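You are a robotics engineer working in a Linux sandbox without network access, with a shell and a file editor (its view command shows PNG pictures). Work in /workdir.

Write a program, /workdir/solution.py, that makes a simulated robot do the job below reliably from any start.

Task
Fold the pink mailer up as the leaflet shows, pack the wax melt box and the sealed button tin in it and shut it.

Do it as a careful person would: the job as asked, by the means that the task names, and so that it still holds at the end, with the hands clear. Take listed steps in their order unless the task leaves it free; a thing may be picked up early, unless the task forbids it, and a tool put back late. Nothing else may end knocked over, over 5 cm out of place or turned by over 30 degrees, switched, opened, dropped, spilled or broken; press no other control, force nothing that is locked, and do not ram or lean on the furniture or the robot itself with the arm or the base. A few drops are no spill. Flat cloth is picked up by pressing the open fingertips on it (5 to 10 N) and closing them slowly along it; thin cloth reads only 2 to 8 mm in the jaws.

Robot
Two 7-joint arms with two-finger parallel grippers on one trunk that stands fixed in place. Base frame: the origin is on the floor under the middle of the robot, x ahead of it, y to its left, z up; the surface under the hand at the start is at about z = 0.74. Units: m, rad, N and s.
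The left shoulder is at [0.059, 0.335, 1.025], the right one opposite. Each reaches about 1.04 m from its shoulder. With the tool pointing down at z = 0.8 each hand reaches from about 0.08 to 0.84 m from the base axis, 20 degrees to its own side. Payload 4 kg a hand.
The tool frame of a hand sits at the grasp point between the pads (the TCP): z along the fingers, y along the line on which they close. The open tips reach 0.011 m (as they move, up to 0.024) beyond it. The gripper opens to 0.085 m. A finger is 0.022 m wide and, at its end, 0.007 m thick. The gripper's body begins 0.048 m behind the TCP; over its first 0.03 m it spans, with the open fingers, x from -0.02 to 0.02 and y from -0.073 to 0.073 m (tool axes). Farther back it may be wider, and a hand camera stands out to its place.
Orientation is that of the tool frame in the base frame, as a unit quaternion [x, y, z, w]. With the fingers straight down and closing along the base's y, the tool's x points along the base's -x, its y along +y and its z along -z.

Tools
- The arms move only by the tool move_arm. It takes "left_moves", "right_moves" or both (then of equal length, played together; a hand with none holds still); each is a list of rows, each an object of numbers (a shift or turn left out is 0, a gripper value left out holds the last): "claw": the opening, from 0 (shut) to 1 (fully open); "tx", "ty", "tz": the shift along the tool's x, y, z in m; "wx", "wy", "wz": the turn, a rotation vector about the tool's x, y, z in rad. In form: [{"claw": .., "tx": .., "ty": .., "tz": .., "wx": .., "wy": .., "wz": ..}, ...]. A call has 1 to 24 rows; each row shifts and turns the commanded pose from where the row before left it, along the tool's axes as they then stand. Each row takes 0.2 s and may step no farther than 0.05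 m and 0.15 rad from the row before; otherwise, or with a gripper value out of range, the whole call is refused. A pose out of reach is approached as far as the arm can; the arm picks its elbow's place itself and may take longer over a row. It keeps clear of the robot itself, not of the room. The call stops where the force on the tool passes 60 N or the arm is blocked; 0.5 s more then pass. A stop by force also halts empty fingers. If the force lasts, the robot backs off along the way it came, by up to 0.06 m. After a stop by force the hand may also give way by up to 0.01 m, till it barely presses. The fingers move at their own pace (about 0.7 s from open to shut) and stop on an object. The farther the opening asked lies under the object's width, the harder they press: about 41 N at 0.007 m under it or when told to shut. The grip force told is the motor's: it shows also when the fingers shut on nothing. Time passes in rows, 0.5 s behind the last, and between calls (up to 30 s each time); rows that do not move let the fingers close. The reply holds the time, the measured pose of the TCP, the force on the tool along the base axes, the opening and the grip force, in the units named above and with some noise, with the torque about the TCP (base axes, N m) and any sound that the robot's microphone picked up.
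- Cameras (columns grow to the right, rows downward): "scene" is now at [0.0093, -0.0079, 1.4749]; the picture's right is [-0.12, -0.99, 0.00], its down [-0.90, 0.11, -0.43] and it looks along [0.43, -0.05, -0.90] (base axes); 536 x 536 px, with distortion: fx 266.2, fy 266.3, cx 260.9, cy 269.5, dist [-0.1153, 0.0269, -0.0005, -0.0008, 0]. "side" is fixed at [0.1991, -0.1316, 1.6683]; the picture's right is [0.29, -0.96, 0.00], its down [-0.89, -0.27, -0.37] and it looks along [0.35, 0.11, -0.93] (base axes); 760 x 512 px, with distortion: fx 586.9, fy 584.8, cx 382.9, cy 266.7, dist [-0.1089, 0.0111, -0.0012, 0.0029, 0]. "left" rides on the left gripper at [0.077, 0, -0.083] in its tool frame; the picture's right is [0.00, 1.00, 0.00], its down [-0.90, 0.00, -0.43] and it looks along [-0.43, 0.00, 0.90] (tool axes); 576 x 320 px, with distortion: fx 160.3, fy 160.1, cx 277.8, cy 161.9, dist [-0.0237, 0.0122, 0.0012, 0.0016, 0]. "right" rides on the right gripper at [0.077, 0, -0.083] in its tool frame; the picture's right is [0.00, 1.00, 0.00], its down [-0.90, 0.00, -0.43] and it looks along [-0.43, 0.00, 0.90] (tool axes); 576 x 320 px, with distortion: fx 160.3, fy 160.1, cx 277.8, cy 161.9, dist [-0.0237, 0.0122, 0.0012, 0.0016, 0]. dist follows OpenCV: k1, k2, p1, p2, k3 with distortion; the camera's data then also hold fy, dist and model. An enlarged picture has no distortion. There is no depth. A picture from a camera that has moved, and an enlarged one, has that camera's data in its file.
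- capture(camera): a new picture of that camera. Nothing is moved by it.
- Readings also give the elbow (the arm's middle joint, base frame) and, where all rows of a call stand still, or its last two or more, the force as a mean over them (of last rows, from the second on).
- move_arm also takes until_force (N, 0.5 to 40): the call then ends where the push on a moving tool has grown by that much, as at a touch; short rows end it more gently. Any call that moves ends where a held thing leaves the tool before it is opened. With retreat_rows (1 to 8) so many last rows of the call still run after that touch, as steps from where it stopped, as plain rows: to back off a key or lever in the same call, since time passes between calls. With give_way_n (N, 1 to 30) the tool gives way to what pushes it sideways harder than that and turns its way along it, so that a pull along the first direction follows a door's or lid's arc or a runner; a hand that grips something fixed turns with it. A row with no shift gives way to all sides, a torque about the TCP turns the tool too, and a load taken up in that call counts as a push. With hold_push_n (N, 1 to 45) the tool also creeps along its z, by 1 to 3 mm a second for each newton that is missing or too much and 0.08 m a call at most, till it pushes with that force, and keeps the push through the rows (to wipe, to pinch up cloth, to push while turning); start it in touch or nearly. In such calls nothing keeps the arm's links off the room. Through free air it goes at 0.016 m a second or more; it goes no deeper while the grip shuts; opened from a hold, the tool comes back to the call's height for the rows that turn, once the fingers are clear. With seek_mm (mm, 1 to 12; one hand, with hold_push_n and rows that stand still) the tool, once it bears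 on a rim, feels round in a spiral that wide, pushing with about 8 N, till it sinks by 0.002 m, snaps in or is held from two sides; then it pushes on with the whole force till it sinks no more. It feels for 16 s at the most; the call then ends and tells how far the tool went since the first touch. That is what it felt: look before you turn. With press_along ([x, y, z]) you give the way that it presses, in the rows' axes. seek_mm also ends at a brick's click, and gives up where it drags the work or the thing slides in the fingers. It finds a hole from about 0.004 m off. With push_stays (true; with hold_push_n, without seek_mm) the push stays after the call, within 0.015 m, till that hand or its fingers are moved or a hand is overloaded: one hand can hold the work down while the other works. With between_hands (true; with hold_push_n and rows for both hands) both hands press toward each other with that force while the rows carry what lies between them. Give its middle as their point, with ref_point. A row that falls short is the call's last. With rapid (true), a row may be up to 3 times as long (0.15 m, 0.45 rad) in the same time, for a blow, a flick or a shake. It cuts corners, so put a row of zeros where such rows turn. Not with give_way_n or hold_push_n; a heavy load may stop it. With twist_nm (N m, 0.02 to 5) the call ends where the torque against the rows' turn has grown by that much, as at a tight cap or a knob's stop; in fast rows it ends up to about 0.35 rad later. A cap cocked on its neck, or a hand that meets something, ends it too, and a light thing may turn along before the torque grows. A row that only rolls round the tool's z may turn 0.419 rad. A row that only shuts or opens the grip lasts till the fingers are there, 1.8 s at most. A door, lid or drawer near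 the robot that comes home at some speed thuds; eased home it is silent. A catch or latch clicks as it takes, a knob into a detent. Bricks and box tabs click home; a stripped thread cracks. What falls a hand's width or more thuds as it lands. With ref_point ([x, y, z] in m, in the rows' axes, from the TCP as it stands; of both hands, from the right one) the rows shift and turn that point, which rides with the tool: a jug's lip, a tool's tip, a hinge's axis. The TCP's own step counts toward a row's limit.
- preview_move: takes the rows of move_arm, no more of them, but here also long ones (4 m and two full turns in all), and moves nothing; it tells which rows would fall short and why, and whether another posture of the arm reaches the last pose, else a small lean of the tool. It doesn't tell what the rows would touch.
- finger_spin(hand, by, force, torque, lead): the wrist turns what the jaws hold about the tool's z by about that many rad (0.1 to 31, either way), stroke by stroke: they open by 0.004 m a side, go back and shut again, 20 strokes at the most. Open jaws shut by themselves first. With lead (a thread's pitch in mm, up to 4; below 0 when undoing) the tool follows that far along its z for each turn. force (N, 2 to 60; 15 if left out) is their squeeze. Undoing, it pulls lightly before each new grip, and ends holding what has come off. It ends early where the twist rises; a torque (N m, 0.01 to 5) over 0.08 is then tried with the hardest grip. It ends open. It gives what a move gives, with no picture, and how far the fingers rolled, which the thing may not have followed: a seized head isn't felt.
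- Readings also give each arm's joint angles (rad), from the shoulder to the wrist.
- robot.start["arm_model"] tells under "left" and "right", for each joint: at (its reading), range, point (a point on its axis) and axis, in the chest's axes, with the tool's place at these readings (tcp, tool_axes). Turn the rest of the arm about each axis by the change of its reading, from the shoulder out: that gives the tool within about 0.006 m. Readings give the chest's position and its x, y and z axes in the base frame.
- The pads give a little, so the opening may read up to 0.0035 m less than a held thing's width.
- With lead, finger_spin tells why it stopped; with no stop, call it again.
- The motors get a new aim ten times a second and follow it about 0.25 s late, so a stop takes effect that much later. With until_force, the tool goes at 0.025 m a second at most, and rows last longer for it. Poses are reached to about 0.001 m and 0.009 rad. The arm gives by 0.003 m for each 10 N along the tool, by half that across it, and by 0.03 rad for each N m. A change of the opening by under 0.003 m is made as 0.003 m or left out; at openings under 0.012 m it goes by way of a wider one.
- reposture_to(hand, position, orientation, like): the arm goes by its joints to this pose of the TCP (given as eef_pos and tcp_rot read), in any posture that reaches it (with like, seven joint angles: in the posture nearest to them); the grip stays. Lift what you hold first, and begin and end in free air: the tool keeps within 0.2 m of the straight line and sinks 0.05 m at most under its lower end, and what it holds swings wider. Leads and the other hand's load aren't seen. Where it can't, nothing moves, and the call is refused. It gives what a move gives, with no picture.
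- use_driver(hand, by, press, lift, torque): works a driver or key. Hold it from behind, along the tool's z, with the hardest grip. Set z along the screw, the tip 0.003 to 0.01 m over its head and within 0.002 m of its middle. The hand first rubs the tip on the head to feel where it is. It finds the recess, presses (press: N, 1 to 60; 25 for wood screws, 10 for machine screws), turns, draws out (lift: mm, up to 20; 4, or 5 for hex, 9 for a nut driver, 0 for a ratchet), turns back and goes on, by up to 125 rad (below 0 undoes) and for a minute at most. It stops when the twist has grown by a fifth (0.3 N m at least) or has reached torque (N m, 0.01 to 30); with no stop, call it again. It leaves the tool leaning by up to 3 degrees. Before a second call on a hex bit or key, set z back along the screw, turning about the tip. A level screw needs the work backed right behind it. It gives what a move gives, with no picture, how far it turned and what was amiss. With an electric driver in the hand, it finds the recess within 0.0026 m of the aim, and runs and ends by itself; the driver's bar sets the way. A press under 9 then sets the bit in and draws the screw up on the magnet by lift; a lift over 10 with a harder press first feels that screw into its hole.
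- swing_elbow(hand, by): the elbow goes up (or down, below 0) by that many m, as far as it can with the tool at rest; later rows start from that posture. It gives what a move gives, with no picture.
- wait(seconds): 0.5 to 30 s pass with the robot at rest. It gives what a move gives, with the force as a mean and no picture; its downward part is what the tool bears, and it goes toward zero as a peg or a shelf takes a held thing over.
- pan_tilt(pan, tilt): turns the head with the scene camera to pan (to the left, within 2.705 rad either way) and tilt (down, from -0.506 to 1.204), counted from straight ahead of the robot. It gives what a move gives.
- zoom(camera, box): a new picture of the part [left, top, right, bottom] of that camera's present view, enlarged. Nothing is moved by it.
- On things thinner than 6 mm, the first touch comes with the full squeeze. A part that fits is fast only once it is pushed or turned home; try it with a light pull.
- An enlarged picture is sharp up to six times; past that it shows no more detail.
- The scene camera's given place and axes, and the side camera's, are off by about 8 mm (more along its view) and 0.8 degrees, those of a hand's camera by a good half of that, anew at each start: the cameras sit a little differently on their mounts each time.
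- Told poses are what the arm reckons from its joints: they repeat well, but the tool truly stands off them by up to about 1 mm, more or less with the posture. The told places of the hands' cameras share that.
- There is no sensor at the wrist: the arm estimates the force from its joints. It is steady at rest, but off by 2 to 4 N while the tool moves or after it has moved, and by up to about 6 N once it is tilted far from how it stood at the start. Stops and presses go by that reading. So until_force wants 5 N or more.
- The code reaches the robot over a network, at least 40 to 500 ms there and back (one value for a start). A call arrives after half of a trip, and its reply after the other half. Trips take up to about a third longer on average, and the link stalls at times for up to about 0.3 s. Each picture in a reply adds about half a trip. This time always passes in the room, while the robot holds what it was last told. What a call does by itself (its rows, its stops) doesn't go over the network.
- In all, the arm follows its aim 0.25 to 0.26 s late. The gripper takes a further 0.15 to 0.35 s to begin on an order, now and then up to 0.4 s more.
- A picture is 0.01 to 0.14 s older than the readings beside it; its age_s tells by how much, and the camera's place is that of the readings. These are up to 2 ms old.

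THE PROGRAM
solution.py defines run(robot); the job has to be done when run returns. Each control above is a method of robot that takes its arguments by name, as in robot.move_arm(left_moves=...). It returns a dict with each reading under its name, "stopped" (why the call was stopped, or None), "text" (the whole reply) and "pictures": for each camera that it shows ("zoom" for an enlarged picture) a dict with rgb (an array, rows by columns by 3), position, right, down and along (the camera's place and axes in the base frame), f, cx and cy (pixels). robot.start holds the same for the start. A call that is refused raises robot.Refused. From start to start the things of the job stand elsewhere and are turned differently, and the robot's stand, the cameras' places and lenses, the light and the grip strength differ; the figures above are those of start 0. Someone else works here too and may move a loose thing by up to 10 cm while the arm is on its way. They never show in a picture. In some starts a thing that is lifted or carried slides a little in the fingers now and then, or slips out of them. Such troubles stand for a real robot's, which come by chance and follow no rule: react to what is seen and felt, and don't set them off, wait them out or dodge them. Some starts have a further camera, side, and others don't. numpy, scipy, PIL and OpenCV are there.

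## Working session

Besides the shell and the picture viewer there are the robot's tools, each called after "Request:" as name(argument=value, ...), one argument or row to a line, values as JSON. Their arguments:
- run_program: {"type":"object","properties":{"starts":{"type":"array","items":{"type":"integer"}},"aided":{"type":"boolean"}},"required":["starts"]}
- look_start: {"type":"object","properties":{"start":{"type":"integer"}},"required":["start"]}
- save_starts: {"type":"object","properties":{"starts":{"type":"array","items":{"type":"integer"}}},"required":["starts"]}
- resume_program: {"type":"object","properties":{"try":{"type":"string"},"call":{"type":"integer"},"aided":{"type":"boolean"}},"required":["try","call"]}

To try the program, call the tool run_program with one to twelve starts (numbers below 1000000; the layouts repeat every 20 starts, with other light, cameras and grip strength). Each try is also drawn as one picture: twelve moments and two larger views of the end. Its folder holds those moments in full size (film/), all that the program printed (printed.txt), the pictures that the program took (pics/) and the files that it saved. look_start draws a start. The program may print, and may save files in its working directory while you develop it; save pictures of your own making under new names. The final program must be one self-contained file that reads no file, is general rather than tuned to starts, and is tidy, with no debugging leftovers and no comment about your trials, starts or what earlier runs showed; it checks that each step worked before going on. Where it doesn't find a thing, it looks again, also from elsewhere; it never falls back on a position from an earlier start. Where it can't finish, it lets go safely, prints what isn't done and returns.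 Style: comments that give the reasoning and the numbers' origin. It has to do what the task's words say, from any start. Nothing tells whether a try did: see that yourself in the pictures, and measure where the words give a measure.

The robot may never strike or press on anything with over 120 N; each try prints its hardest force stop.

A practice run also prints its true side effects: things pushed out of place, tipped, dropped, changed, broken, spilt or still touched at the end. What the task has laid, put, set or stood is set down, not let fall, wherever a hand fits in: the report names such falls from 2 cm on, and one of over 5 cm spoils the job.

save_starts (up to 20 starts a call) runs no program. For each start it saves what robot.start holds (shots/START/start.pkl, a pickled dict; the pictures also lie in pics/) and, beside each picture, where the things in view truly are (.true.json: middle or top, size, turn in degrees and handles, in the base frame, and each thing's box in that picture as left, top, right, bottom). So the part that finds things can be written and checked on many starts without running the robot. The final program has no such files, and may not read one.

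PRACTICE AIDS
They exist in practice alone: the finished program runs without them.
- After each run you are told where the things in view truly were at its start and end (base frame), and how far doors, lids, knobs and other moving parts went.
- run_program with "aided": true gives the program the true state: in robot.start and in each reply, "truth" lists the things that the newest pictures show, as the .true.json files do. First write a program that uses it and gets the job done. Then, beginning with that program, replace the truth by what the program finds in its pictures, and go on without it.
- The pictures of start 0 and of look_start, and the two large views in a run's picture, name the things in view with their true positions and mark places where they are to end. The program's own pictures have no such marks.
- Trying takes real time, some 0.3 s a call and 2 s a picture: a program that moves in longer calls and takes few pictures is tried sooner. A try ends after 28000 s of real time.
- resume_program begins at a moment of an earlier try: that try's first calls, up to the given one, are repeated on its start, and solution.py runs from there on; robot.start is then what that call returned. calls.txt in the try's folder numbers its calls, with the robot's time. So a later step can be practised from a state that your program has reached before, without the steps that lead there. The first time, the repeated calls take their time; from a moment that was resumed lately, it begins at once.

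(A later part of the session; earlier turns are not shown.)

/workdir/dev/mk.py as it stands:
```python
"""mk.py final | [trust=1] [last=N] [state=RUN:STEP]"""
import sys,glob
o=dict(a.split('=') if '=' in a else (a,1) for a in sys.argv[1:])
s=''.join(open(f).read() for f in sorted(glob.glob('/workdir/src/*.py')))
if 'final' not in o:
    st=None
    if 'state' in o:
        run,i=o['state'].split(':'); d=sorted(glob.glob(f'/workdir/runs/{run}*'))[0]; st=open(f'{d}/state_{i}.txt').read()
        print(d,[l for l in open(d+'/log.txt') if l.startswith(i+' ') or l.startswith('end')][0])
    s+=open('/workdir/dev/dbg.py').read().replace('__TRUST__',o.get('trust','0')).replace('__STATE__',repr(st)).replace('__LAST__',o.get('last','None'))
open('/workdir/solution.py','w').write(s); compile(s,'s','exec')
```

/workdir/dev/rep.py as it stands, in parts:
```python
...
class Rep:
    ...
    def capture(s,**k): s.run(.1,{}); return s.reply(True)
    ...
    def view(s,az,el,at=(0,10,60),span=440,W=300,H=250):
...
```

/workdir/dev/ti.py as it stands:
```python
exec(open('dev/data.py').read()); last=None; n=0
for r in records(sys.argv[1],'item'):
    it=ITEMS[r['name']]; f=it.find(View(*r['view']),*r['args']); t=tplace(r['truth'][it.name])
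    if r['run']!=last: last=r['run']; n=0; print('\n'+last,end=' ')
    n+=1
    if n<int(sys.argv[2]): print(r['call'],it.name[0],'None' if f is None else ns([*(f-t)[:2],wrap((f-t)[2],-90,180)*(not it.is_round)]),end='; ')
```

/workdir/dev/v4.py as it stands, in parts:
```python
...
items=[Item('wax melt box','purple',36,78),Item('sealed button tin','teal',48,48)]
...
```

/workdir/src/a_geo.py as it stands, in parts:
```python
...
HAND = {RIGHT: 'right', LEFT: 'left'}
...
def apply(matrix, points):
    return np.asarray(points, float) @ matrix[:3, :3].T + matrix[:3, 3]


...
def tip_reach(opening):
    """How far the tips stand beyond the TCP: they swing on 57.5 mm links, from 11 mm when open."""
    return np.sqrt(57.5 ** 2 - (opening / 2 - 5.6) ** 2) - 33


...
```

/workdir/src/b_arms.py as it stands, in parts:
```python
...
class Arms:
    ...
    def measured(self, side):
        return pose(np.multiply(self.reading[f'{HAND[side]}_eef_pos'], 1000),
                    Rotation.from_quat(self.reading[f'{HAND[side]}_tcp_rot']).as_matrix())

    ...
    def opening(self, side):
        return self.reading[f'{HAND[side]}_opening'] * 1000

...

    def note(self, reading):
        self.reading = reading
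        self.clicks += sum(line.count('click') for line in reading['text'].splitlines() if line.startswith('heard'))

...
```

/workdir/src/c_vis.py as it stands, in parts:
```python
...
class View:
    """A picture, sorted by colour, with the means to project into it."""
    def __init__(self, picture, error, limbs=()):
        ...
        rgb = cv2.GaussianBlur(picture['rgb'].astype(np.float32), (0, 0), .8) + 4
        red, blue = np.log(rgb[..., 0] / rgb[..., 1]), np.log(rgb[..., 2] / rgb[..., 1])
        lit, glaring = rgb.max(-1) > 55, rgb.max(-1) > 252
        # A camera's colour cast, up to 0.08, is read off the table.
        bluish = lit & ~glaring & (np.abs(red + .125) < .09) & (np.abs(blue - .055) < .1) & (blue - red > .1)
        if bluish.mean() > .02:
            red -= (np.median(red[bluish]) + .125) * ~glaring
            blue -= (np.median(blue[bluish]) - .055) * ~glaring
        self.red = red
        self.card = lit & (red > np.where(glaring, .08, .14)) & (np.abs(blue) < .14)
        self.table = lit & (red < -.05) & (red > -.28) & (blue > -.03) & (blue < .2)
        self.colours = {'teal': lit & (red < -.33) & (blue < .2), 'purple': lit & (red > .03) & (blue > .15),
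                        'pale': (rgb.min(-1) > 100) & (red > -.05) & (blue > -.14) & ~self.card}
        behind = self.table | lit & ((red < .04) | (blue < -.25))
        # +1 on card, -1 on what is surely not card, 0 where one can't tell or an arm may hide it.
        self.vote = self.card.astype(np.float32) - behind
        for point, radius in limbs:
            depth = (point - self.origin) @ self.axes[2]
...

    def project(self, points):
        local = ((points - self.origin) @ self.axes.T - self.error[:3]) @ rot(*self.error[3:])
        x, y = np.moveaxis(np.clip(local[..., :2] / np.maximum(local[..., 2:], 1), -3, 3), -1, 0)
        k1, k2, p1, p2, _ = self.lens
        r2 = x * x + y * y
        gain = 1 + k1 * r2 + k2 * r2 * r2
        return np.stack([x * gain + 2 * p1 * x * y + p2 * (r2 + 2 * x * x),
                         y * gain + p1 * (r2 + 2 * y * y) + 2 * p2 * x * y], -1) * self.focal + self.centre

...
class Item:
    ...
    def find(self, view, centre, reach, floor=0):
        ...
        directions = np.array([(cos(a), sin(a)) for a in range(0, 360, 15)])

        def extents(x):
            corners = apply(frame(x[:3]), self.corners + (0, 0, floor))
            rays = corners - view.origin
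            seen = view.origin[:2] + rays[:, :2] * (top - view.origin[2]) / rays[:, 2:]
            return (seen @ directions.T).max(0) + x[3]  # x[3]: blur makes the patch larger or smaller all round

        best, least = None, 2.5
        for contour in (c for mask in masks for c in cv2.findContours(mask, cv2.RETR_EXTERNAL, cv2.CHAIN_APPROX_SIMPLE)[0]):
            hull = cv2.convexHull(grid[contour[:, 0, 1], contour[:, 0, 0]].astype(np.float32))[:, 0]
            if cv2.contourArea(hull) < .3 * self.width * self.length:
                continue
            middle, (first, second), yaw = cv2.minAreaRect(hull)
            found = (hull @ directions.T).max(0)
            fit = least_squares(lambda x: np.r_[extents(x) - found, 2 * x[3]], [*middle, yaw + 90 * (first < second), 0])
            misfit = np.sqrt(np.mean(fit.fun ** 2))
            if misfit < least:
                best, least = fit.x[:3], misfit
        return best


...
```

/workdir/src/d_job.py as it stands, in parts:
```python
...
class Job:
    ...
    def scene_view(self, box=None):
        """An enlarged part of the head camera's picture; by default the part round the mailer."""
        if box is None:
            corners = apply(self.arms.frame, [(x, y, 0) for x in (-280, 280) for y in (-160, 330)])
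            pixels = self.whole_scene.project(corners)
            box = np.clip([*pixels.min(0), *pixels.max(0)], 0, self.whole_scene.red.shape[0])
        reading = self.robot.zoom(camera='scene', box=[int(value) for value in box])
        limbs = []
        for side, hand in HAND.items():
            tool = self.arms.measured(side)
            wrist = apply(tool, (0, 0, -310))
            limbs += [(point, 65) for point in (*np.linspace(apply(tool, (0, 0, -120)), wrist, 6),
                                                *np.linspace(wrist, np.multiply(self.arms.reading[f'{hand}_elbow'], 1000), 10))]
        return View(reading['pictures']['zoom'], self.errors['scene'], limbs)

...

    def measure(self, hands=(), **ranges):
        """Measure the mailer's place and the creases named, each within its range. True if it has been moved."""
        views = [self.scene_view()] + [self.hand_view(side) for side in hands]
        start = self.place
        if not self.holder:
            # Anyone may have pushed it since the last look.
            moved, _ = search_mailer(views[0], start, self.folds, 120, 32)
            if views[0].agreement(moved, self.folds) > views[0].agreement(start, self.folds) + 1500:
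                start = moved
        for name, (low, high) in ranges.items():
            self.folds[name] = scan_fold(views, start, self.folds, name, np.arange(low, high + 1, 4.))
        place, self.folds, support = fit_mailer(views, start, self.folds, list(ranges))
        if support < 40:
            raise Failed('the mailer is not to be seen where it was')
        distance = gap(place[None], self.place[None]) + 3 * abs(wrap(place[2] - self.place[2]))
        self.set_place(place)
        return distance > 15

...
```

View /workdir/dev/v.png

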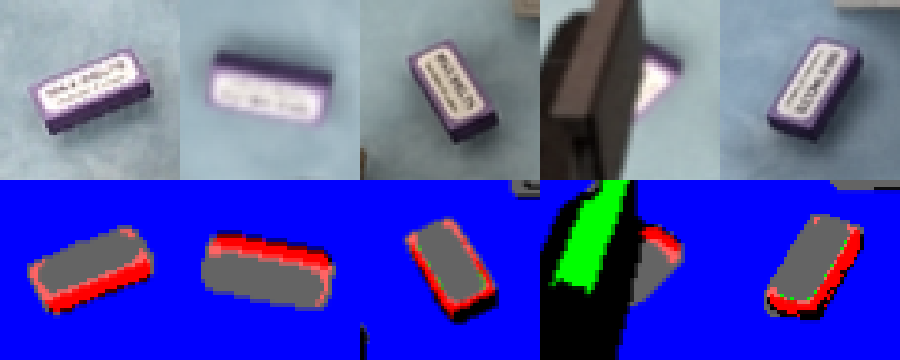

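```bash
cd /workdir && cat > dev/ed.py <<'E'
def edit(f,*pairs):
    f='/workdir/'+f; s=open(f).read()
    for p in pairs:
        if len(p)==2:
            assert p[0] in s,p[0]
            s=s.replace(*p)
        else:
            a=s.index(p[0]); b=s.index(p[1],a); s=s[:a]+p[2]+s[b:]
    open(f,'w').write(s)
E
python3 - <<'E'
exec(open('/workdir/dev/ed.py').read())
edit('src/c_vis.py',
("        self.red = red\n","    def project",'''        # Black fingers and white arms take on the colour of the light, so whatever they may cover is left out.
        hidden = np.zeros(red.shape, np.uint8)
        for point, radius in limbs:
            depth = (point - self.origin) @ self.axes[2]
            if depth > 2 * radius:
                cv2.circle(hidden, tuple(map(int, self.project(point))), int(radius * self.focal[0] / depth), 1, -1)
        clear = lit & (hidden == 0)
        self.red = red
        self.card = clear & (red > np.where(glaring, .08, .14)) & (np.abs(blue) < .14)
        self.table = lit & (red < -.05) & (red > -.28) & (blue > -.03) & (blue < .2)
        self.colours = {'teal': lit & (red < -.33) & (blue < .2),
                        'purple': (rgb.max(-1) > 25) & (red > .03) & (blue > np.where(lit, .15, .25)),
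                        'pale': clear & (rgb.min(-1) > 100) & (red > -.05) & (blue > -.14) & ~self.card}
        # +1 on card, -1 on what is surely not card, 0 where one can't tell.
        self.vote = self.card.astype(np.float32) - (self.table | clear & ((red < .04) | (blue < -.25)))

'''),
("        best, least = None, 2.5\n","        best, least = None, 1\n"),
("            misfit = np.sqrt(np.mean(fit.fun ** 2))\n","            pixel = np.linalg.norm(view.origin - (*middle, top)) / view.focal[0]\n            misfit = np.sqrt(np.mean(fit.fun ** 2)) / (1.5 + pixel)\n"),
("np.r_[extents(x) - found, 2 * x[3]]","np.r_[extents(x) - found, 1.5 * x[3]]"))
edit('src/d_job.py',
("        limbs = []\n","    def measure(",'''        return View(reading['pictures']['zoom'], self.errors['scene'], self.arms.limbs())

    def hand_view(self, side):
        picture = self.robot.capture(camera=HAND[side])['pictures'][HAND[side]]
        return View(picture, self.errors[HAND[side]], self.arms.limbs())

'''))
edit('src/b_arms.py',
("    def note(self, reading):",'''    def limbs(self):
        """Balls, as (centre, radius) in the base frame, that cover the fingers, hands and forearms."""
        balls = []
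        for side, hand in HAND.items():
            tool, half = self.measured(side), self.opening(side) / 2
            for way in (-1, 1):
                finger = np.linspace((0, way * (half + 4), tip_reach(2 * half) - 8), (0, way * (half / 2 + 24), -45), 7)
                balls += zip(apply(tool, finger), np.linspace(14, 24, 7))
            wrist, elbow = apply(tool, (0, 0, -310)), np.multiply(self.reading[f'{hand}_elbow'], 1000)
            balls += [(point, 55) for point in (*np.linspace(apply(tool, (0, 0, -110)), wrist, 6), *np.linspace(wrist, elbow, 10))]
        return balls

    def note(self, reading):'''))
E
python3 dev/ti.py '035*' 8; echo;  python3 dev/v4.py | cut -c1-170 | grep -v room | grep -c None; python3 dev/mk.py trust=1
```

```text
035:1 19 w (0.6,-0.8,-0.8); 21 w None; 24 w None; 27 w None; 30 w None; 33 w None; 56 w (0.7,-0.3,-1.6); 
035:16 19 w (1.7,-2.5,0.4); 19 b (0.8,0.5,0.0); 22 b (1.1,1.2,-0.0); 24 b (0.6,0.9,0.0); 34 w (1.7,-2.5,0.3); 34 b (0.6,0.4,-0.0); 
035:5 19 w (2.0,-0.9,0.5); 19 b (-1.8,0.8,0.0); 22 w (-0.4,0.8,-0.4); 24 w (0.7,0.8,-0.1); 34 w (1.7,-0.4,3.0); 36 w None; 39 w None; 
035:9 19 w (2.5,-1.8,-2.4); 21 w None; 24 w None; 53 w (0.3,-2.2,-2.3); 55 w None; 58 w None; 87 w (0.2,-1.5,-1.8); 
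0
```

```bash
cd /workdir && ls && wc -l src/*.py dev/*.py && cat src/a_geo.py
```

```text
dev
pics
runs
shots
solution.py
src
start0
   165 src/a_geo.py
   145 src/b_arms.py
   265 src/c_vis.py
   740 src/d_job.py
     9 dev/cam.py
    25 dev/col.py
   101 dev/core.py
    13 dev/data.py
    88 dev/dbg.py
    30 dev/e1.py
     9 dev/ed.py
    21 dev/geo.py
    24 dev/ik.py
   132 dev/lib0.py
    11 dev/mk.py
    13 dev/mont.py
    15 dev/rect.py
   176 dev/rep.py
    26 dev/scan.py
    31 dev/sim.py
   152 dev/steps.py
    18 dev/summ.py
     4 dev/t0.py
     8 dev/t1.py
     7 dev/t2.py
     6 dev/ti.py
    12 dev/top.py
    16 dev/v1.py
    14 dev/v2.py
    12 dev/v3.py
    26 dev/v4.py
     6 dev/v5.py
    18 dev/v6.py
    88 dev/vis.py
  2426 total
"""Fold the pink mailer, pack the wax melt box and the button tin in it, and shut it.

Lengths are in mm and angles in degrees. Poses are 4 x 4 matrices. Most are given in the mailer's
frame: the origin is on the table under the middle of its floor, x runs to the right, y toward
the lid, z up. A hand is named by its side, +1 or -1; the arms are mirror images, so a move is
written for the right hand and mirrored for the left.
"""
import cv2
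import numpy as np
from scipy.optimize import least_squares
from scipy.spatial.transform import Rotation

RIGHT, LEFT = 1, -1
HAND = {RIGHT: 'right', LEFT: 'left'}
TABLE = 740.0  # height of the table top, from the robot's description
inv = np.linalg.inv


class Failed(Exception):
    """A step did not have the effect that it should have had."""


# ---------------------------------------------------------------- geometry

def sin(angle):
    return np.sin(np.radians(angle))


def cos(angle):
    return np.cos(np.radians(angle))


def wrap(angle, low=-180, period=360):
    return (angle - low) % period + low


def rot(x=0, y=0, z=0):
    """Rotation matrix of a rotation vector."""
    return cv2.Rodrigues(np.radians([x, y, z]))[0]


def pose(point=(0, 0, 0), rotation=np.eye(3)):
    matrix = np.eye(4)
    matrix[:3, :3], matrix[:3, 3] = rotation, point
    return matrix


def shift(x=0, y=0, z=0):
    return pose((x, y, z))


def about(rotation, point):
    """The motion that turns everything about a point."""
    return pose(np.asarray(point, float) - rotation @ point, rotation)


def apply(matrix, points):
    return np.asarray(points, float) @ matrix[:3, :3].T + matrix[:3, 3]


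def frame(place):
    """The frame of a thing that lies on the table at (x, y, yaw), in the base frame."""
    return pose((place[0], place[1], TABLE), rot(z=place[2]))


def span(start, end, step):
    """Even steps from just after start up to end."""
    return np.linspace(start, end, max(1, int(np.ceil(abs(end - start) / step))) + 1)[1:]


def down(azimuth, lean=0):
    """Fingers down, the hand's camera toward the azimuth, the wrist leaning out toward +x.

    At -90 the camera is on the robot's side and the jaws close along x; at 180 they close along y.
    """
    return rot(y=lean) @ rot(z=azimuth) @ np.diag([1., -1, -1])


def tip_reach(opening):
    """How far the tips stand beyond the TCP: they swing on 57.5 mm links, from 11 mm when open."""
    return np.sqrt(57.5 ** 2 - (opening / 2 - 5.6) ** 2) - 33


def tips(point, rotation, opening=0, offset=(0, 0, 0)):
    """The TCP pose that puts the middle between the tips, plus an offset in tool axes, at a point."""
    return pose(point - rotation @ (np.array([0, 0, tip_reach(opening)]) + offset), rotation)


def mirror(matrix, side):
    return matrix if side == RIGHT else np.diag([-1., 1, 1, 1]) @ matrix @ np.diag([1., -1, 1, 1])


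# ---------------------------------------------------------------- the blank

CARD = 2.7  # thickness; the creases hinge in the middle of it
MID = CARD / 2
FRONT, BACK, LID, FLAP = -52.6, 52.6, 117.6, 218.9  # y of the cross creases in the flat blank
WALL = 65  # height of the walls


def blank_panels():
    """For each panel, as measured on the flat blank: parent, a point on the crease, its axis, outline."""
    def band(x, near, far):
        return [(-x, near), (x, near), (x, far), (-x, far)]

    def both_halves(half):
        return half + [(-x, y) for x, y in reversed(half)]

    panels = {
        'floor': (None, (0, 0), (0, 0), band(93.3, FRONT, BACK)),
        'front': ('floor', (0, FRONT), (-1, 0),
                  both_halves([(90, FRONT), (90, -117.5), (11, -117.5), (8, -109.5), (1, -106.5)])),
        'back': ('floor', (0, BACK), (1, 0), band(90, BACK, LID)),
        'lid': ('back', (0, LID), (1, 0), band(82, LID, FLAP)),
        'flap': ('lid', (0, FLAP), (1, 0), both_halves([(76.5, FLAP), (76.5, 258), (72, 269), (60, 277)])),
    }
    ear = np.array([(89.9, 55.8), (133, 55.8), (137, 59), (137, 100), (113, 114), (89.9, 115.5)])
    tabbed = [(165, 49), (227, 46.5), (227, 38), (230, 35), (230, 19), (227, 16)]
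    for side, hand in HAND.items():
        for name, parent, crease, outline in (
                ('front ear', 'front', 89.9, ear * (1, -1)),
                ('back ear', 'back', 89.9, ear),
                ('outer', 'floor', 93.3, [(93.3, -53), (158.3, -53), (158.3, 53), (93.3, 53)]),
                ('top', f'{hand} outer', 158.3, [(158.3, -49), (165, -49), (165, 49), (158.3, 49)]),
                ('inner', f'{hand} top', 165, tabbed + [(x, -y) for x, y in reversed(tabbed)]),
                ('wing', 'lid', 82, [(82, 120), (100, 125), (114, 135), (136, 163), (136, 192), (82, 212)])):
            panels[f'{hand} {name}'] = (parent, (side * crease, 0), (0, -side), np.array(outline) * (side, 1))
    return panels


PANELS = blank_panels()


def panel_frames(folds):
    """Where each panel of the flat blank has been carried to by the given crease angles."""
    frames = {None: np.eye(4)}
    for name, (parent, crease, axis, _) in PANELS.items():
        frames[name] = frames[parent] @ about(rot(*np.multiply(axis, folds.get(name, 0))), [*crease, MID])
    del frames[None]
    return frames


def along_outline(outline, step):
    """Evenly spaced points on a closed outline, and the direction in which it runs at each."""
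    points, directions = [], []
    for start, end in zip(np.array(outline), np.roll(outline, -1, 0)):
        length = np.linalg.norm(end - start)
        count = max(1, round(length / step))
        points.append(start + np.outer((np.arange(count) + .5) / count, end - start))
        directions.append(np.tile((end - start) / length, (count, 1)))
    return np.vstack(points), np.vstack(directions)


def at_height(points, z):
    return np.c_[points, np.full(len(points), z)]


def panel_points(folds, step=12, inset=0):
    """Points round all panels, drawn in toward each panel's middle by the share inset."""
    points = []
    for name, matrix in panel_frames(folds).items():
        rim = along_outline(PANELS[name][3], step)[0]
        points.append(apply(matrix, at_height(rim + inset * (rim.mean(0) - rim), MID)))
    return np.vstack(points)
```

```bash
cd /workdir && cat src/b_arms.py
```

```text
# ---------------------------------------------------------------- moving

class Slipped(Failed):
    """What a hand carried has left its fingers."""


def to_chart(matrix, side):
    """Position, lean and azimuth of a base frame pose.

    Straight lines in these numbers never roll the wrist through the end of its range, which lies
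    45 degrees from the posture with the camera toward the robot.
    """
    z = matrix[:3, 2]
    level = np.hypot(*z[:2])
    lean = np.array([z[1], -z[0]]) * np.degrees(np.arctan2(level, -z[2])) / max(level, 1e-9)
    upright = rot(*-lean) @ matrix[:3, :3]
    return np.array([*matrix[:3, 3], *lean, wrap(np.degrees(np.arctan2(upright[1, 0], upright[0, 0])), -135 * side)])


def from_chart(chart):
    return pose(chart[:3], rot(*chart[3:5]) @ down(chart[5]))


def row_between(start, end):
    step = inv(start) @ end
    values = (*step[:3, 3] / 1000, *Rotation.from_matrix(step[:3, :3]).as_rotvec())
    return {key: round(float(value), 8) for key, value in zip(('tx', 'ty', 'tz', 'wx', 'wy', 'wz'), values)}


class Arms:
    """Turns paths of poses, given in self.frame, into the relative rows of move_arm."""

    def __init__(self, robot):
        self.robot, self.reading, self.frame = robot, robot.start, np.eye(4)
        self.command = {side: self.measured(side) for side in HAND}
        self.claw = {side: None for side in HAND}
        self.clicks = 0

    def measured(self, side):
        return pose(np.multiply(self.reading[f'{HAND[side]}_eef_pos'], 1000),
                    Rotation.from_quat(self.reading[f'{HAND[side]}_tcp_rot']).as_matrix())

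    def aim(self, side):
        return inv(self.frame) @ self.command[side]

    def opening(self, side):
        return self.reading[f'{HAND[side]}_opening'] * 1000

    def force(self, side):
        return self.frame[:3, :3].T @ self.reading[f'{HAND[side]}_ft_force']

    def limbs(self):
        """Balls, as (centre, radius) in the base frame, that cover the fingers, hands and forearms."""
        balls = []
        for side, hand in HAND.items():
            tool, half = self.measured(side), self.opening(side) / 2
            for way in (-1, 1):
                finger = np.linspace((0, way * (half + 4), tip_reach(2 * half) - 8), (0, way * (half / 2 + 24), -45), 7)
                balls += zip(apply(tool, finger), np.linspace(14, 24, 7))
            wrist, elbow = apply(tool, (0, 0, -310)), np.multiply(self.reading[f'{hand}_elbow'], 1000)
            balls += [(point, 55) for point in (*np.linspace(apply(tool, (0, 0, -110)), wrist, 6), *np.linspace(wrist, elbow, 10))]
        return balls

    def note(self, reading):
        self.reading = reading
        self.clicks += sum(line.count('click') for line in reading['text'].splitlines() if line.startswith('heard'))

    def wait(self, seconds):
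        self.note(self.robot.wait(seconds=seconds))

    def reposture(self, side):
        """Elbow out and wrist in the middle of its range: all paths below are laid out from this posture."""
        self.note(self.robot.reposture_to(hand=HAND[side], position=[.43, -.3 * side, 1.02], orientation=[0, 1, 0, 0],
                                          like=[-.45, .45, -.9, 1.6, .4, 1.25, 2.6]))
        self.command[side] = self.measured(side)

    def rows(self, waypoints, step, turn):
        """The rows of one call, the poses where they end, and how many waypoints are behind each row."""
        here = {side: self.command[side] for side in waypoints[0]}
        rows, passed = {side: [] for side in here}, [0]
        for index, waypoint in enumerate(waypoints):
            start = {side: to_chart(here[side], side) for side in here}
            change = {side: to_chart(waypoint[side], side) - start[side] for side in here}
            length = max(max(np.linalg.norm(d[:3]) / step, (np.hypot(*d[3:5]) + abs(d[5])) / turn)
                         for d in change.values())
            count = max(1, int(np.ceil(length - 1e-6)))
            for k in range(1, count + 1):
                if len(passed) > 24:
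                    return rows, here, passed
                passed.append(index + (k == count))
                for side in here:
                    there = from_chart(start[side] + change[side] * k / count)
                    rows[side].append(row_between(here[side], there))
                    here[side] = there
        return rows, here, passed

    def go(self, paths, grip=None, step=45, turn=8.4, dwell=0, touch=None, carrying=False):
        """Move each hand of paths through its poses, together. True if the move ended at a touch.

        grip gives openings, which are ordered with the first row; step and turn limit a row; dwell
        adds rows at rest; touch is the force that ends the move.
        """
        paths = {side: path if isinstance(path, list) else [path] for side, path in paths.items()}
        count = max(map(len, paths.values())) + dwell
        waypoints = [{side: self.frame @ path[min(i, len(path) - 1)] for side, path in paths.items()}
                     for i in range(count)]
        setbacks = 0
        while waypoints:
            rows, ends, passed = self.rows(waypoints, step, turn)
            for side, opening in (grip or {}).items():
                if opening != self.claw[side]:
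                    self.claw[side] = opening
                    rows[side][0]['claw'] = float(np.clip(opening / 85, 0, 1))
            options = {'until_force': touch} if touch else {}
            self.note(self.robot.move_arm(**{f'{HAND[side]}_moves': rows[side] for side in rows}, **options))
            stop, short = self.reading['stopped'], 'out of reach' in self.reading['text']
            self.command.update({side: self.measured(side) for side in rows} if stop or short else ends)
            if not stop and not short:
                waypoints = waypoints[passed[-1]:]
                continue
            setbacks += 1
            if not stop:
                # Rows are relative: after one that fell short, the last waypoint is aimed at anew.
                waypoints = waypoints[min(passed[-1], len(waypoints) - 1):]
            elif 'left the tool' in stop:
                if carrying:
                    raise Slipped('it slipped out of the fingers')
                # Card that merely lay between the fingers is reported in this way, too.
                waypoints = waypoints[passed[int(stop.split('row ')[1].split()[0]) - 1]:]
                self.claw.update({side: None for side in grip or {}})
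            elif touch and 'as much as was asked' in stop:
                return True
            else:
                raise Failed(stop)
            if setbacks > 3:
                raise Failed('a pose is out of reach')
        return False

    def grip(self, side, opening):
        self.go({side: self.aim(side)}, grip={side: opening})

    def back_out(self, side, distance):
        self.go({side: self.aim(side) @ shift(z=-distance)})
```

```bash
cd /workdir && cat src/c_vis.py
```

```text
# ---------------------------------------------------------------- seeing

def sample(image, pixels):
    """Values of an image at an array of (column, row) positions; 0 outside it."""
    flat = np.asarray(pixels, np.float32).reshape(-1, 2)
    count = len(flat)
    grid = np.pad(flat, ((0, 1024 - count % 1024), (0, 0))).reshape(-1, 1024, 2)
    values = cv2.remap(np.asarray(image, np.float32), grid[..., 0], grid[..., 1], cv2.INTER_LINEAR)
    return values.ravel()[:count].reshape(np.shape(pixels)[:-1])


def fill(image, outline, value=1):
    cv2.fillPoly(image, [np.round(np.multiply(outline, 16)).astype(np.int32)], value, shift=4)


def disc(radius):
    return cv2.getStructuringElement(cv2.MORPH_ELLIPSE, (2 * radius + 1,) * 2)


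RIMS = [along_outline(panel[3], 5) for panel in PANELS.values()]
RIM_PANEL = np.concatenate([np.full(len(rim[0]), i) for i, rim in enumerate(RIMS)])
RIM_POINTS, RIM_DIRECTIONS = (np.vstack(part) for part in zip(*RIMS))
# Corners and points between them, since the lenses bend straight edges.
OUTLINES = [np.linspace(panel[3], np.roll(panel[3], -1, 0), 3, endpoint=False, axis=1).reshape(-1, 2)
            for panel in PANELS.values()]


def folded(points, panels, place, folds):
    """Points of the flat blank, each on the panel of that index, in the base frame."""
    matrices = (frame(place) @ np.array(list(panel_frames(folds).values())))[panels]
    return np.einsum('nij,nj->ni', matrices[:, :3, :3], points) + matrices[:, :3, 3]


class View:
    """A picture, sorted by colour, with the means to project into it."""

    def __init__(self, picture, error, limbs=()):
        self.error = error  # the camera's offset on its mount: a shift and a turn, in its own axes
        self.origin = np.multiply(picture['position'], 1000)
        self.axes = np.array([picture['right'], picture['down'], picture['along']])
        self.focal = np.array([picture['f'], picture.get('fy', picture['f'])])
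        self.centre = np.array([picture['cx'], picture['cy']]) - .5
        self.lens = picture.get('dist', np.zeros(5))
        # Ratios to green stay the same in light and shade. Measured logarithms, as (red, blue): table
        # (-0.125, 0.055), card (0.31, 0), wax box (0.22, 0.35), tin (under -0.4, 0), wood (over 0.1, under -0.25).
        rgb = cv2.GaussianBlur(picture['rgb'].astype(np.float32), (0, 0), .8) + 4
        red, blue = np.log(rgb[..., 0] / rgb[..., 1]), np.log(rgb[..., 2] / rgb[..., 1])
        lit, glaring = rgb.max(-1) > 55, rgb.max(-1) > 252
        # A camera's colour cast, up to 0.08, is read off the table.
        bluish = lit & ~glaring & (np.abs(red + .125) < .09) & (np.abs(blue - .055) < .1) & (blue - red > .1)
        if bluish.mean() > .02:
            red -= (np.median(red[bluish]) + .125) * ~glaring
            blue -= (np.median(blue[bluish]) - .055) * ~glaring
        # Black fingers and white arms take on the colour of the light, so whatever they may cover is left out.
        hidden = np.zeros(red.shape, np.uint8)
        for point, radius in limbs:
            depth = (point - self.origin) @ self.axes[2]
            if depth > 2 * radius:
                cv2.circle(hidden, tuple(map(int, self.project(point))), int(radius * self.focal[0] / depth), 1, -1)
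        clear = lit & (hidden == 0)
        self.red = red
        self.card = clear & (red > np.where(glaring, .08, .14)) & (np.abs(blue) < .14)
        self.table = lit & (red < -.05) & (red > -.28) & (blue > -.03) & (blue < .2)
        self.colours = {'teal': lit & (red < -.33) & (blue < .2),
                        'purple': (rgb.max(-1) > 25) & (red > .03) & (blue > np.where(lit, .15, .25)),
                        'pale': clear & (rgb.min(-1) > 100) & (red > -.05) & (blue > -.14) & ~self.card}
        # +1 on card, -1 on what is surely not card, 0 where one can't tell.
        self.vote = self.card.astype(np.float32) - (self.table | clear & ((red < .04) | (blue < -.25)))

    def project(self, points):
        local = ((points - self.origin) @ self.axes.T - self.error[:3]) @ rot(*self.error[3:])
        x, y = np.moveaxis(np.clip(local[..., :2] / np.maximum(local[..., 2:], 1), -3, 3), -1, 0)
        k1, k2, p1, p2, _ = self.lens
        r2 = x * x + y * y
        gain = 1 + k1 * r2 + k2 * r2 * r2
        return np.stack([x * gain + 2 * p1 * x * y + p2 * (r2 + 2 * x * x),
                         y * gain + p1 * (r2 + 2 * y * y) + 2 * p2 * x * y], -1) * self.focal + self.centre

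    def silhouette(self, place, folds):
        image = np.zeros(self.red.shape, np.uint8)
        for outline, matrix in zip(OUTLINES, panel_frames(folds).values()):
            for z in (0, CARD):
                fill(image, self.project(apply(frame(place) @ matrix, at_height(outline, z))))
        return image

    def agreement(self, place, folds):
        """Card less background inside the model's silhouette, in square mm at the mailer."""
        pixel = np.linalg.norm(frame(place)[:3, 3] - self.origin) / self.focal[0]
        return float((self.silhouette(place, folds) * self.vote).sum()) * pixel ** 2

    def edges(self, place, folds, reach):
        """Rim points on the model's silhouette, their panels, the card's edge next to each, its normal."""
        low, high = at_height(RIM_POINTS, 0), at_height(RIM_POINTS, CARD)
        pixels, upper, ahead = (self.project(folded(points, RIM_PANEL, place, folds))
                                for points in (low, high, low + at_height(RIM_DIRECTIONS, 0)))
        normals = (ahead - pixels)[:, ::-1] * (1, -1)
        normals /= np.maximum(np.linalg.norm(normals, axis=1, keepdims=True), 1e-6)
        model = self.silhouette(place, folds)
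        normals[sample(model, pixels + 3 * normals) > sample(model, pixels - 3 * normals)] *= -1
        outer = (((upper - pixels) * normals).sum(1) > 0)[:, None]
        points, pixels = np.where(outer, high, low), np.where(outer, upper, pixels)
        on_rim = ((sample(model, pixels + 2 * normals) + sample(model, pixels + 5 * normals) < .1)
                  & (sample(model, pixels - 2 * normals) > .9))
        # The edge is where the colour is half way between card 3 pixels inside and table 3 outside.
        steps = np.arange(-reach - 3, reach + 3.1, .5)
        line = pixels[:, None] + steps[:, None] * normals[:, None]
        red = sample(self.red, line)
        half = (red[:, :-13] + red[:, 13:]) / 2
        before, after = red[:, 6:-7] - half, red[:, 7:-6] - half
        is_edge = ((sample(self.card, line)[:, :-13] > .9) & (sample(self.table, line)[:, 13:] > .9)
                   & (before > 0) & (after <= 0))
        distance = np.where(is_edge, steps[6:-7] + .5 * before / np.maximum(before - after, 1e-6), 99)
        distance = distance[np.arange(len(distance)), np.abs(distance).argmin(1)]
        good = on_rim & (distance < 99)
        return points[good], RIM_PANEL[good], (pixels + distance[:, None] * normals)[good], normals[good]


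def search_mailer(view, place, folds, reach, turn):
    """The place within reach and turn of the given one that lays most of the model on card, and that share."""
    points = panel_points(folds, 30, .12)
    best = (place, -1)
    for reach, turn, step in ((reach, turn, 20), (15, 6, 5)):
        centre = best[0]
        steps = np.arange(-reach, reach + 1, step)
        shifts = at_height(np.stack(np.meshgrid(steps, steps), -1).reshape(-1, 2), 0)
        for yaw in np.arange(-turn, turn + .1, step * .4):
            pixels = view.project(apply(frame(centre + (0, 0, yaw)), points) + shifts[:, None])
            scores = sample(view.vote, pixels).mean(1)
            if scores.max() > best[1]:
                best = (centre + (*shifts[scores.argmax(), :2], yaw), scores.max())
    return best


def scan_fold(views, place, folds, name, angles):
    """Of the angles at which a crease fits the pictures about equally well, the nearest to the expected one."""
    scores = np.array([sum(view.agreement(place, {**folds, name: angle}) for view in views) for angle in angles])
    # Leaving the expected angle has to be paid for, with 2 square mm a degree.
    return angles[(scores - 2 * np.abs(angles - folds.get(name, 0))).argmax()]


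def fit_mailer(views, place, folds, loose=(), errors=()):
    """Fit the place, the loose creases and the cameras' errors to the card's edges.

    Returns the place, the folds and the share of edge points within 1.5 pixels of the model.
    """
    def unpack(x):
        for error, values in zip(errors, x[3 + len(loose):].reshape(-1, 6)):
            error[:] = values
        return x[:3], {**folds, **dict(zip(loose, x[3:]))}

    def misses(x):
        model = unpack(x)
        return np.concatenate([((view.project(folded(points, panels, *model)) - pixels) * normals).sum(1)
                               for view, (points, panels, pixels, normals) in zip(views, edges)])

    def residuals(x):
        miss = misses(x)
        return np.r_[miss / (1 + (3 * miss / reach) ** 2) ** .25, (x - expected) / doubt]

    x = np.concatenate([place, [folds.get(name, 0) for name in loose], *errors])
    expected = np.r_[x[:3 + len(loose)], np.zeros(6 * len(errors))]
    # The cameras' errors are of the size that the robot's description gives.
    doubt = np.array([10, 10, 5] + [5] * len(loose) + [5, 5, 5, .5, .5, .5] * len(errors))
    for reach in (12, 6, 3):
        edges = [view.edges(*unpack(x), reach) for view in views]
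        x = least_squares(residuals, x, x_scale='jac', max_nfev=12).x
    return *unpack(x), int((np.abs(misses(x)) < 1.5).sum())


class Item:
    """A thing to be packed: its measured size, and the part of it that shows its colour."""
    HEIGHT = 17

    def __init__(self, name, colour, width, length):
        self.name, self.colour, self.width, self.length, self.place = name, colour, width, length, None
        self.is_round = width == length
        if self.is_round:  # the tin's label, 41 mm across, on its top
            self.corners = np.array([(20.5 * cos(a), 20.5 * sin(a), self.HEIGHT) for a in range(0, 360, 10)])
        else:
            self.corners = np.array([(x * length / 2, y * width / 2, z)
                                     for x in (-1, 1) for y in (-1, 1) for z in (0, self.HEIGHT)])

    def footprint(self, place):
        if self.is_round:
            return np.array([place[:2] + self.width / 2 * np.array([cos(a), sin(a)]) for a in range(0, 360, 30)])
        rim = along_outline(np.array([(-1, -1), (1, -1), (1, 1), (-1, 1)]) * (self.length / 2, self.width / 2), 9)[0]
        return apply(frame(place), at_height(rim, 0))[:, :2]

    def find(self, view, centre, reach, floor=0):
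        """Its place (x, y, yaw) in the base frame within reach of the centre, or None."""
        cell = max(1, reach / 300)
        steps = np.arange(-reach, reach, cell)
        grid = np.stack(np.meshgrid(steps + centre[0], steps + centre[1]), -1)
        top = TABLE + floor + self.HEIGHT
        # The picture is laid out on the plane of the item's top, where sizes are true.
        pixels = view.project(np.dstack([grid, np.full(grid.shape[:2], top)]))
        coloured, pale = ((sample(view.colours[colour], pixels) > .5).astype(np.uint8) for colour in (self.colour, 'pale'))
        masks = [cv2.morphologyEx(coloured, cv2.MORPH_CLOSE, disc(int(9 / cell)))]
        if not self.is_round:
            # From afar the thin frame round the wax box's white label is lost, so the label is taken in, too.
            labelled = coloured | pale & (cv2.distanceTransform(1 - coloured, cv2.DIST_L2, 3) < 45 / cell)
            masks.append(cv2.morphologyEx(cv2.morphologyEx(labelled, cv2.MORPH_CLOSE, disc(int(4 / cell))),
                                          cv2.MORPH_OPEN, disc(int(4 / cell))))
        directions = np.array([(cos(a), sin(a)) for a in range(0, 360, 15)])

        def extents(x):
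            corners = apply(frame(x[:3]), self.corners + (0, 0, floor))
            rays = corners - view.origin
            seen = view.origin[:2] + rays[:, :2] * (top - view.origin[2]) / rays[:, 2:]
            return (seen @ directions.T).max(0) + x[3]  # x[3]: blur makes the patch larger or smaller all round

        best, least = None, 1
        for contour in (c for mask in masks for c in cv2.findContours(mask, cv2.RETR_EXTERNAL, cv2.CHAIN_APPROX_SIMPLE)[0]):
            hull = cv2.convexHull(grid[contour[:, 0, 1], contour[:, 0, 0]].astype(np.float32))[:, 0]
            if cv2.contourArea(hull) < .3 * self.width * self.length:
                continue
            middle, (first, second), yaw = cv2.minAreaRect(hull)
            found = (hull @ directions.T).max(0)
            fit = least_squares(lambda x: np.r_[extents(x) - found, 1.5 * x[3]], [*middle, yaw + 90 * (first < second), 0])
            pixel = np.linalg.norm(view.origin - (*middle, top)) / view.focal[0]
            misfit = np.sqrt(np.mean(fit.fun ** 2)) / (1.5 + pixel)
            if misfit < least:
                best, least = fit.x[:3], misfit
        return best


class Room:
    """A map of the table: how far each point is from what stands on it, apart from the job's things."""
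    CELL = 4
    CORNER = np.array([100, -600])

    def __init__(self, view, own_points):
        x, y = np.meshgrid(np.arange(225) * self.CELL + self.CORNER[0], np.arange(300) * self.CELL + self.CORNER[1])
        bare = (sample(view.table, view.project(np.dstack([x, y, np.full(x.shape, TABLE)]))) > .5).astype(np.uint8)
        bare = cv2.morphologyEx(bare, cv2.MORPH_OPEN, disc(2))
        _, labels, stats, _ = cv2.connectedComponentsWithStats(bare)
        large = np.isin(labels, 1 + np.flatnonzero(stats[1:, cv2.CC_STAT_AREA] > 300))
        # The table's edges run along the base axes. The blank may hang over its front and right ones.
        self.front = x[0, (large.sum(0) > 15).argmax()]
        self.right = y[(large.sum(1) > 15).argmax(), 0]
        own = np.zeros_like(bare)
        for column, row in np.round(self.cells(own_points)).astype(int):
            cv2.circle(own, (column, row), 3, 1, -1)
        own = cv2.morphologyEx(own, cv2.MORPH_CLOSE, disc(14))
        free = large | (own > 0) | (x < self.front + 12) | (y < self.right + 12)
        free = cv2.morphologyEx(free.astype(np.uint8), cv2.MORPH_CLOSE, disc(2))
        self.distance = self.CELL * (cv2.distanceTransform(free, cv2.DIST_L2, 5)
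                                     - cv2.distanceTransform(1 - free, cv2.DIST_L2, 5))

    def cells(self, points):
        return (np.asarray(points)[..., :2] - self.CORNER) / self.CELL

    def clearance(self, points):
        return sample(self.distance, self.cells(points))

    def nearest_free(self, place, points):
        """The nearest place, turned alike, where the points are clear and the floor panel is on the table."""
        steps = np.arange(-150, 151, 5)
        shifts = np.stack(np.meshgrid(steps, steps), -1).reshape(-1, 2)
        clear = self.clearance(apply(frame(place), points)[:, :2] + shifts[:, None]).min(1)
        lacking = np.maximum(0, 14 - clear) + np.maximum(0, self.front + 85 - place[0] - shifts[:, 0])
        # Giving way toward the robot is preferred to giving way sideways.
        return place + (*shifts[(20 * lacking + np.hypot(shifts[:, 0], 2 * shifts[:, 1])).argmin()], 0)
```

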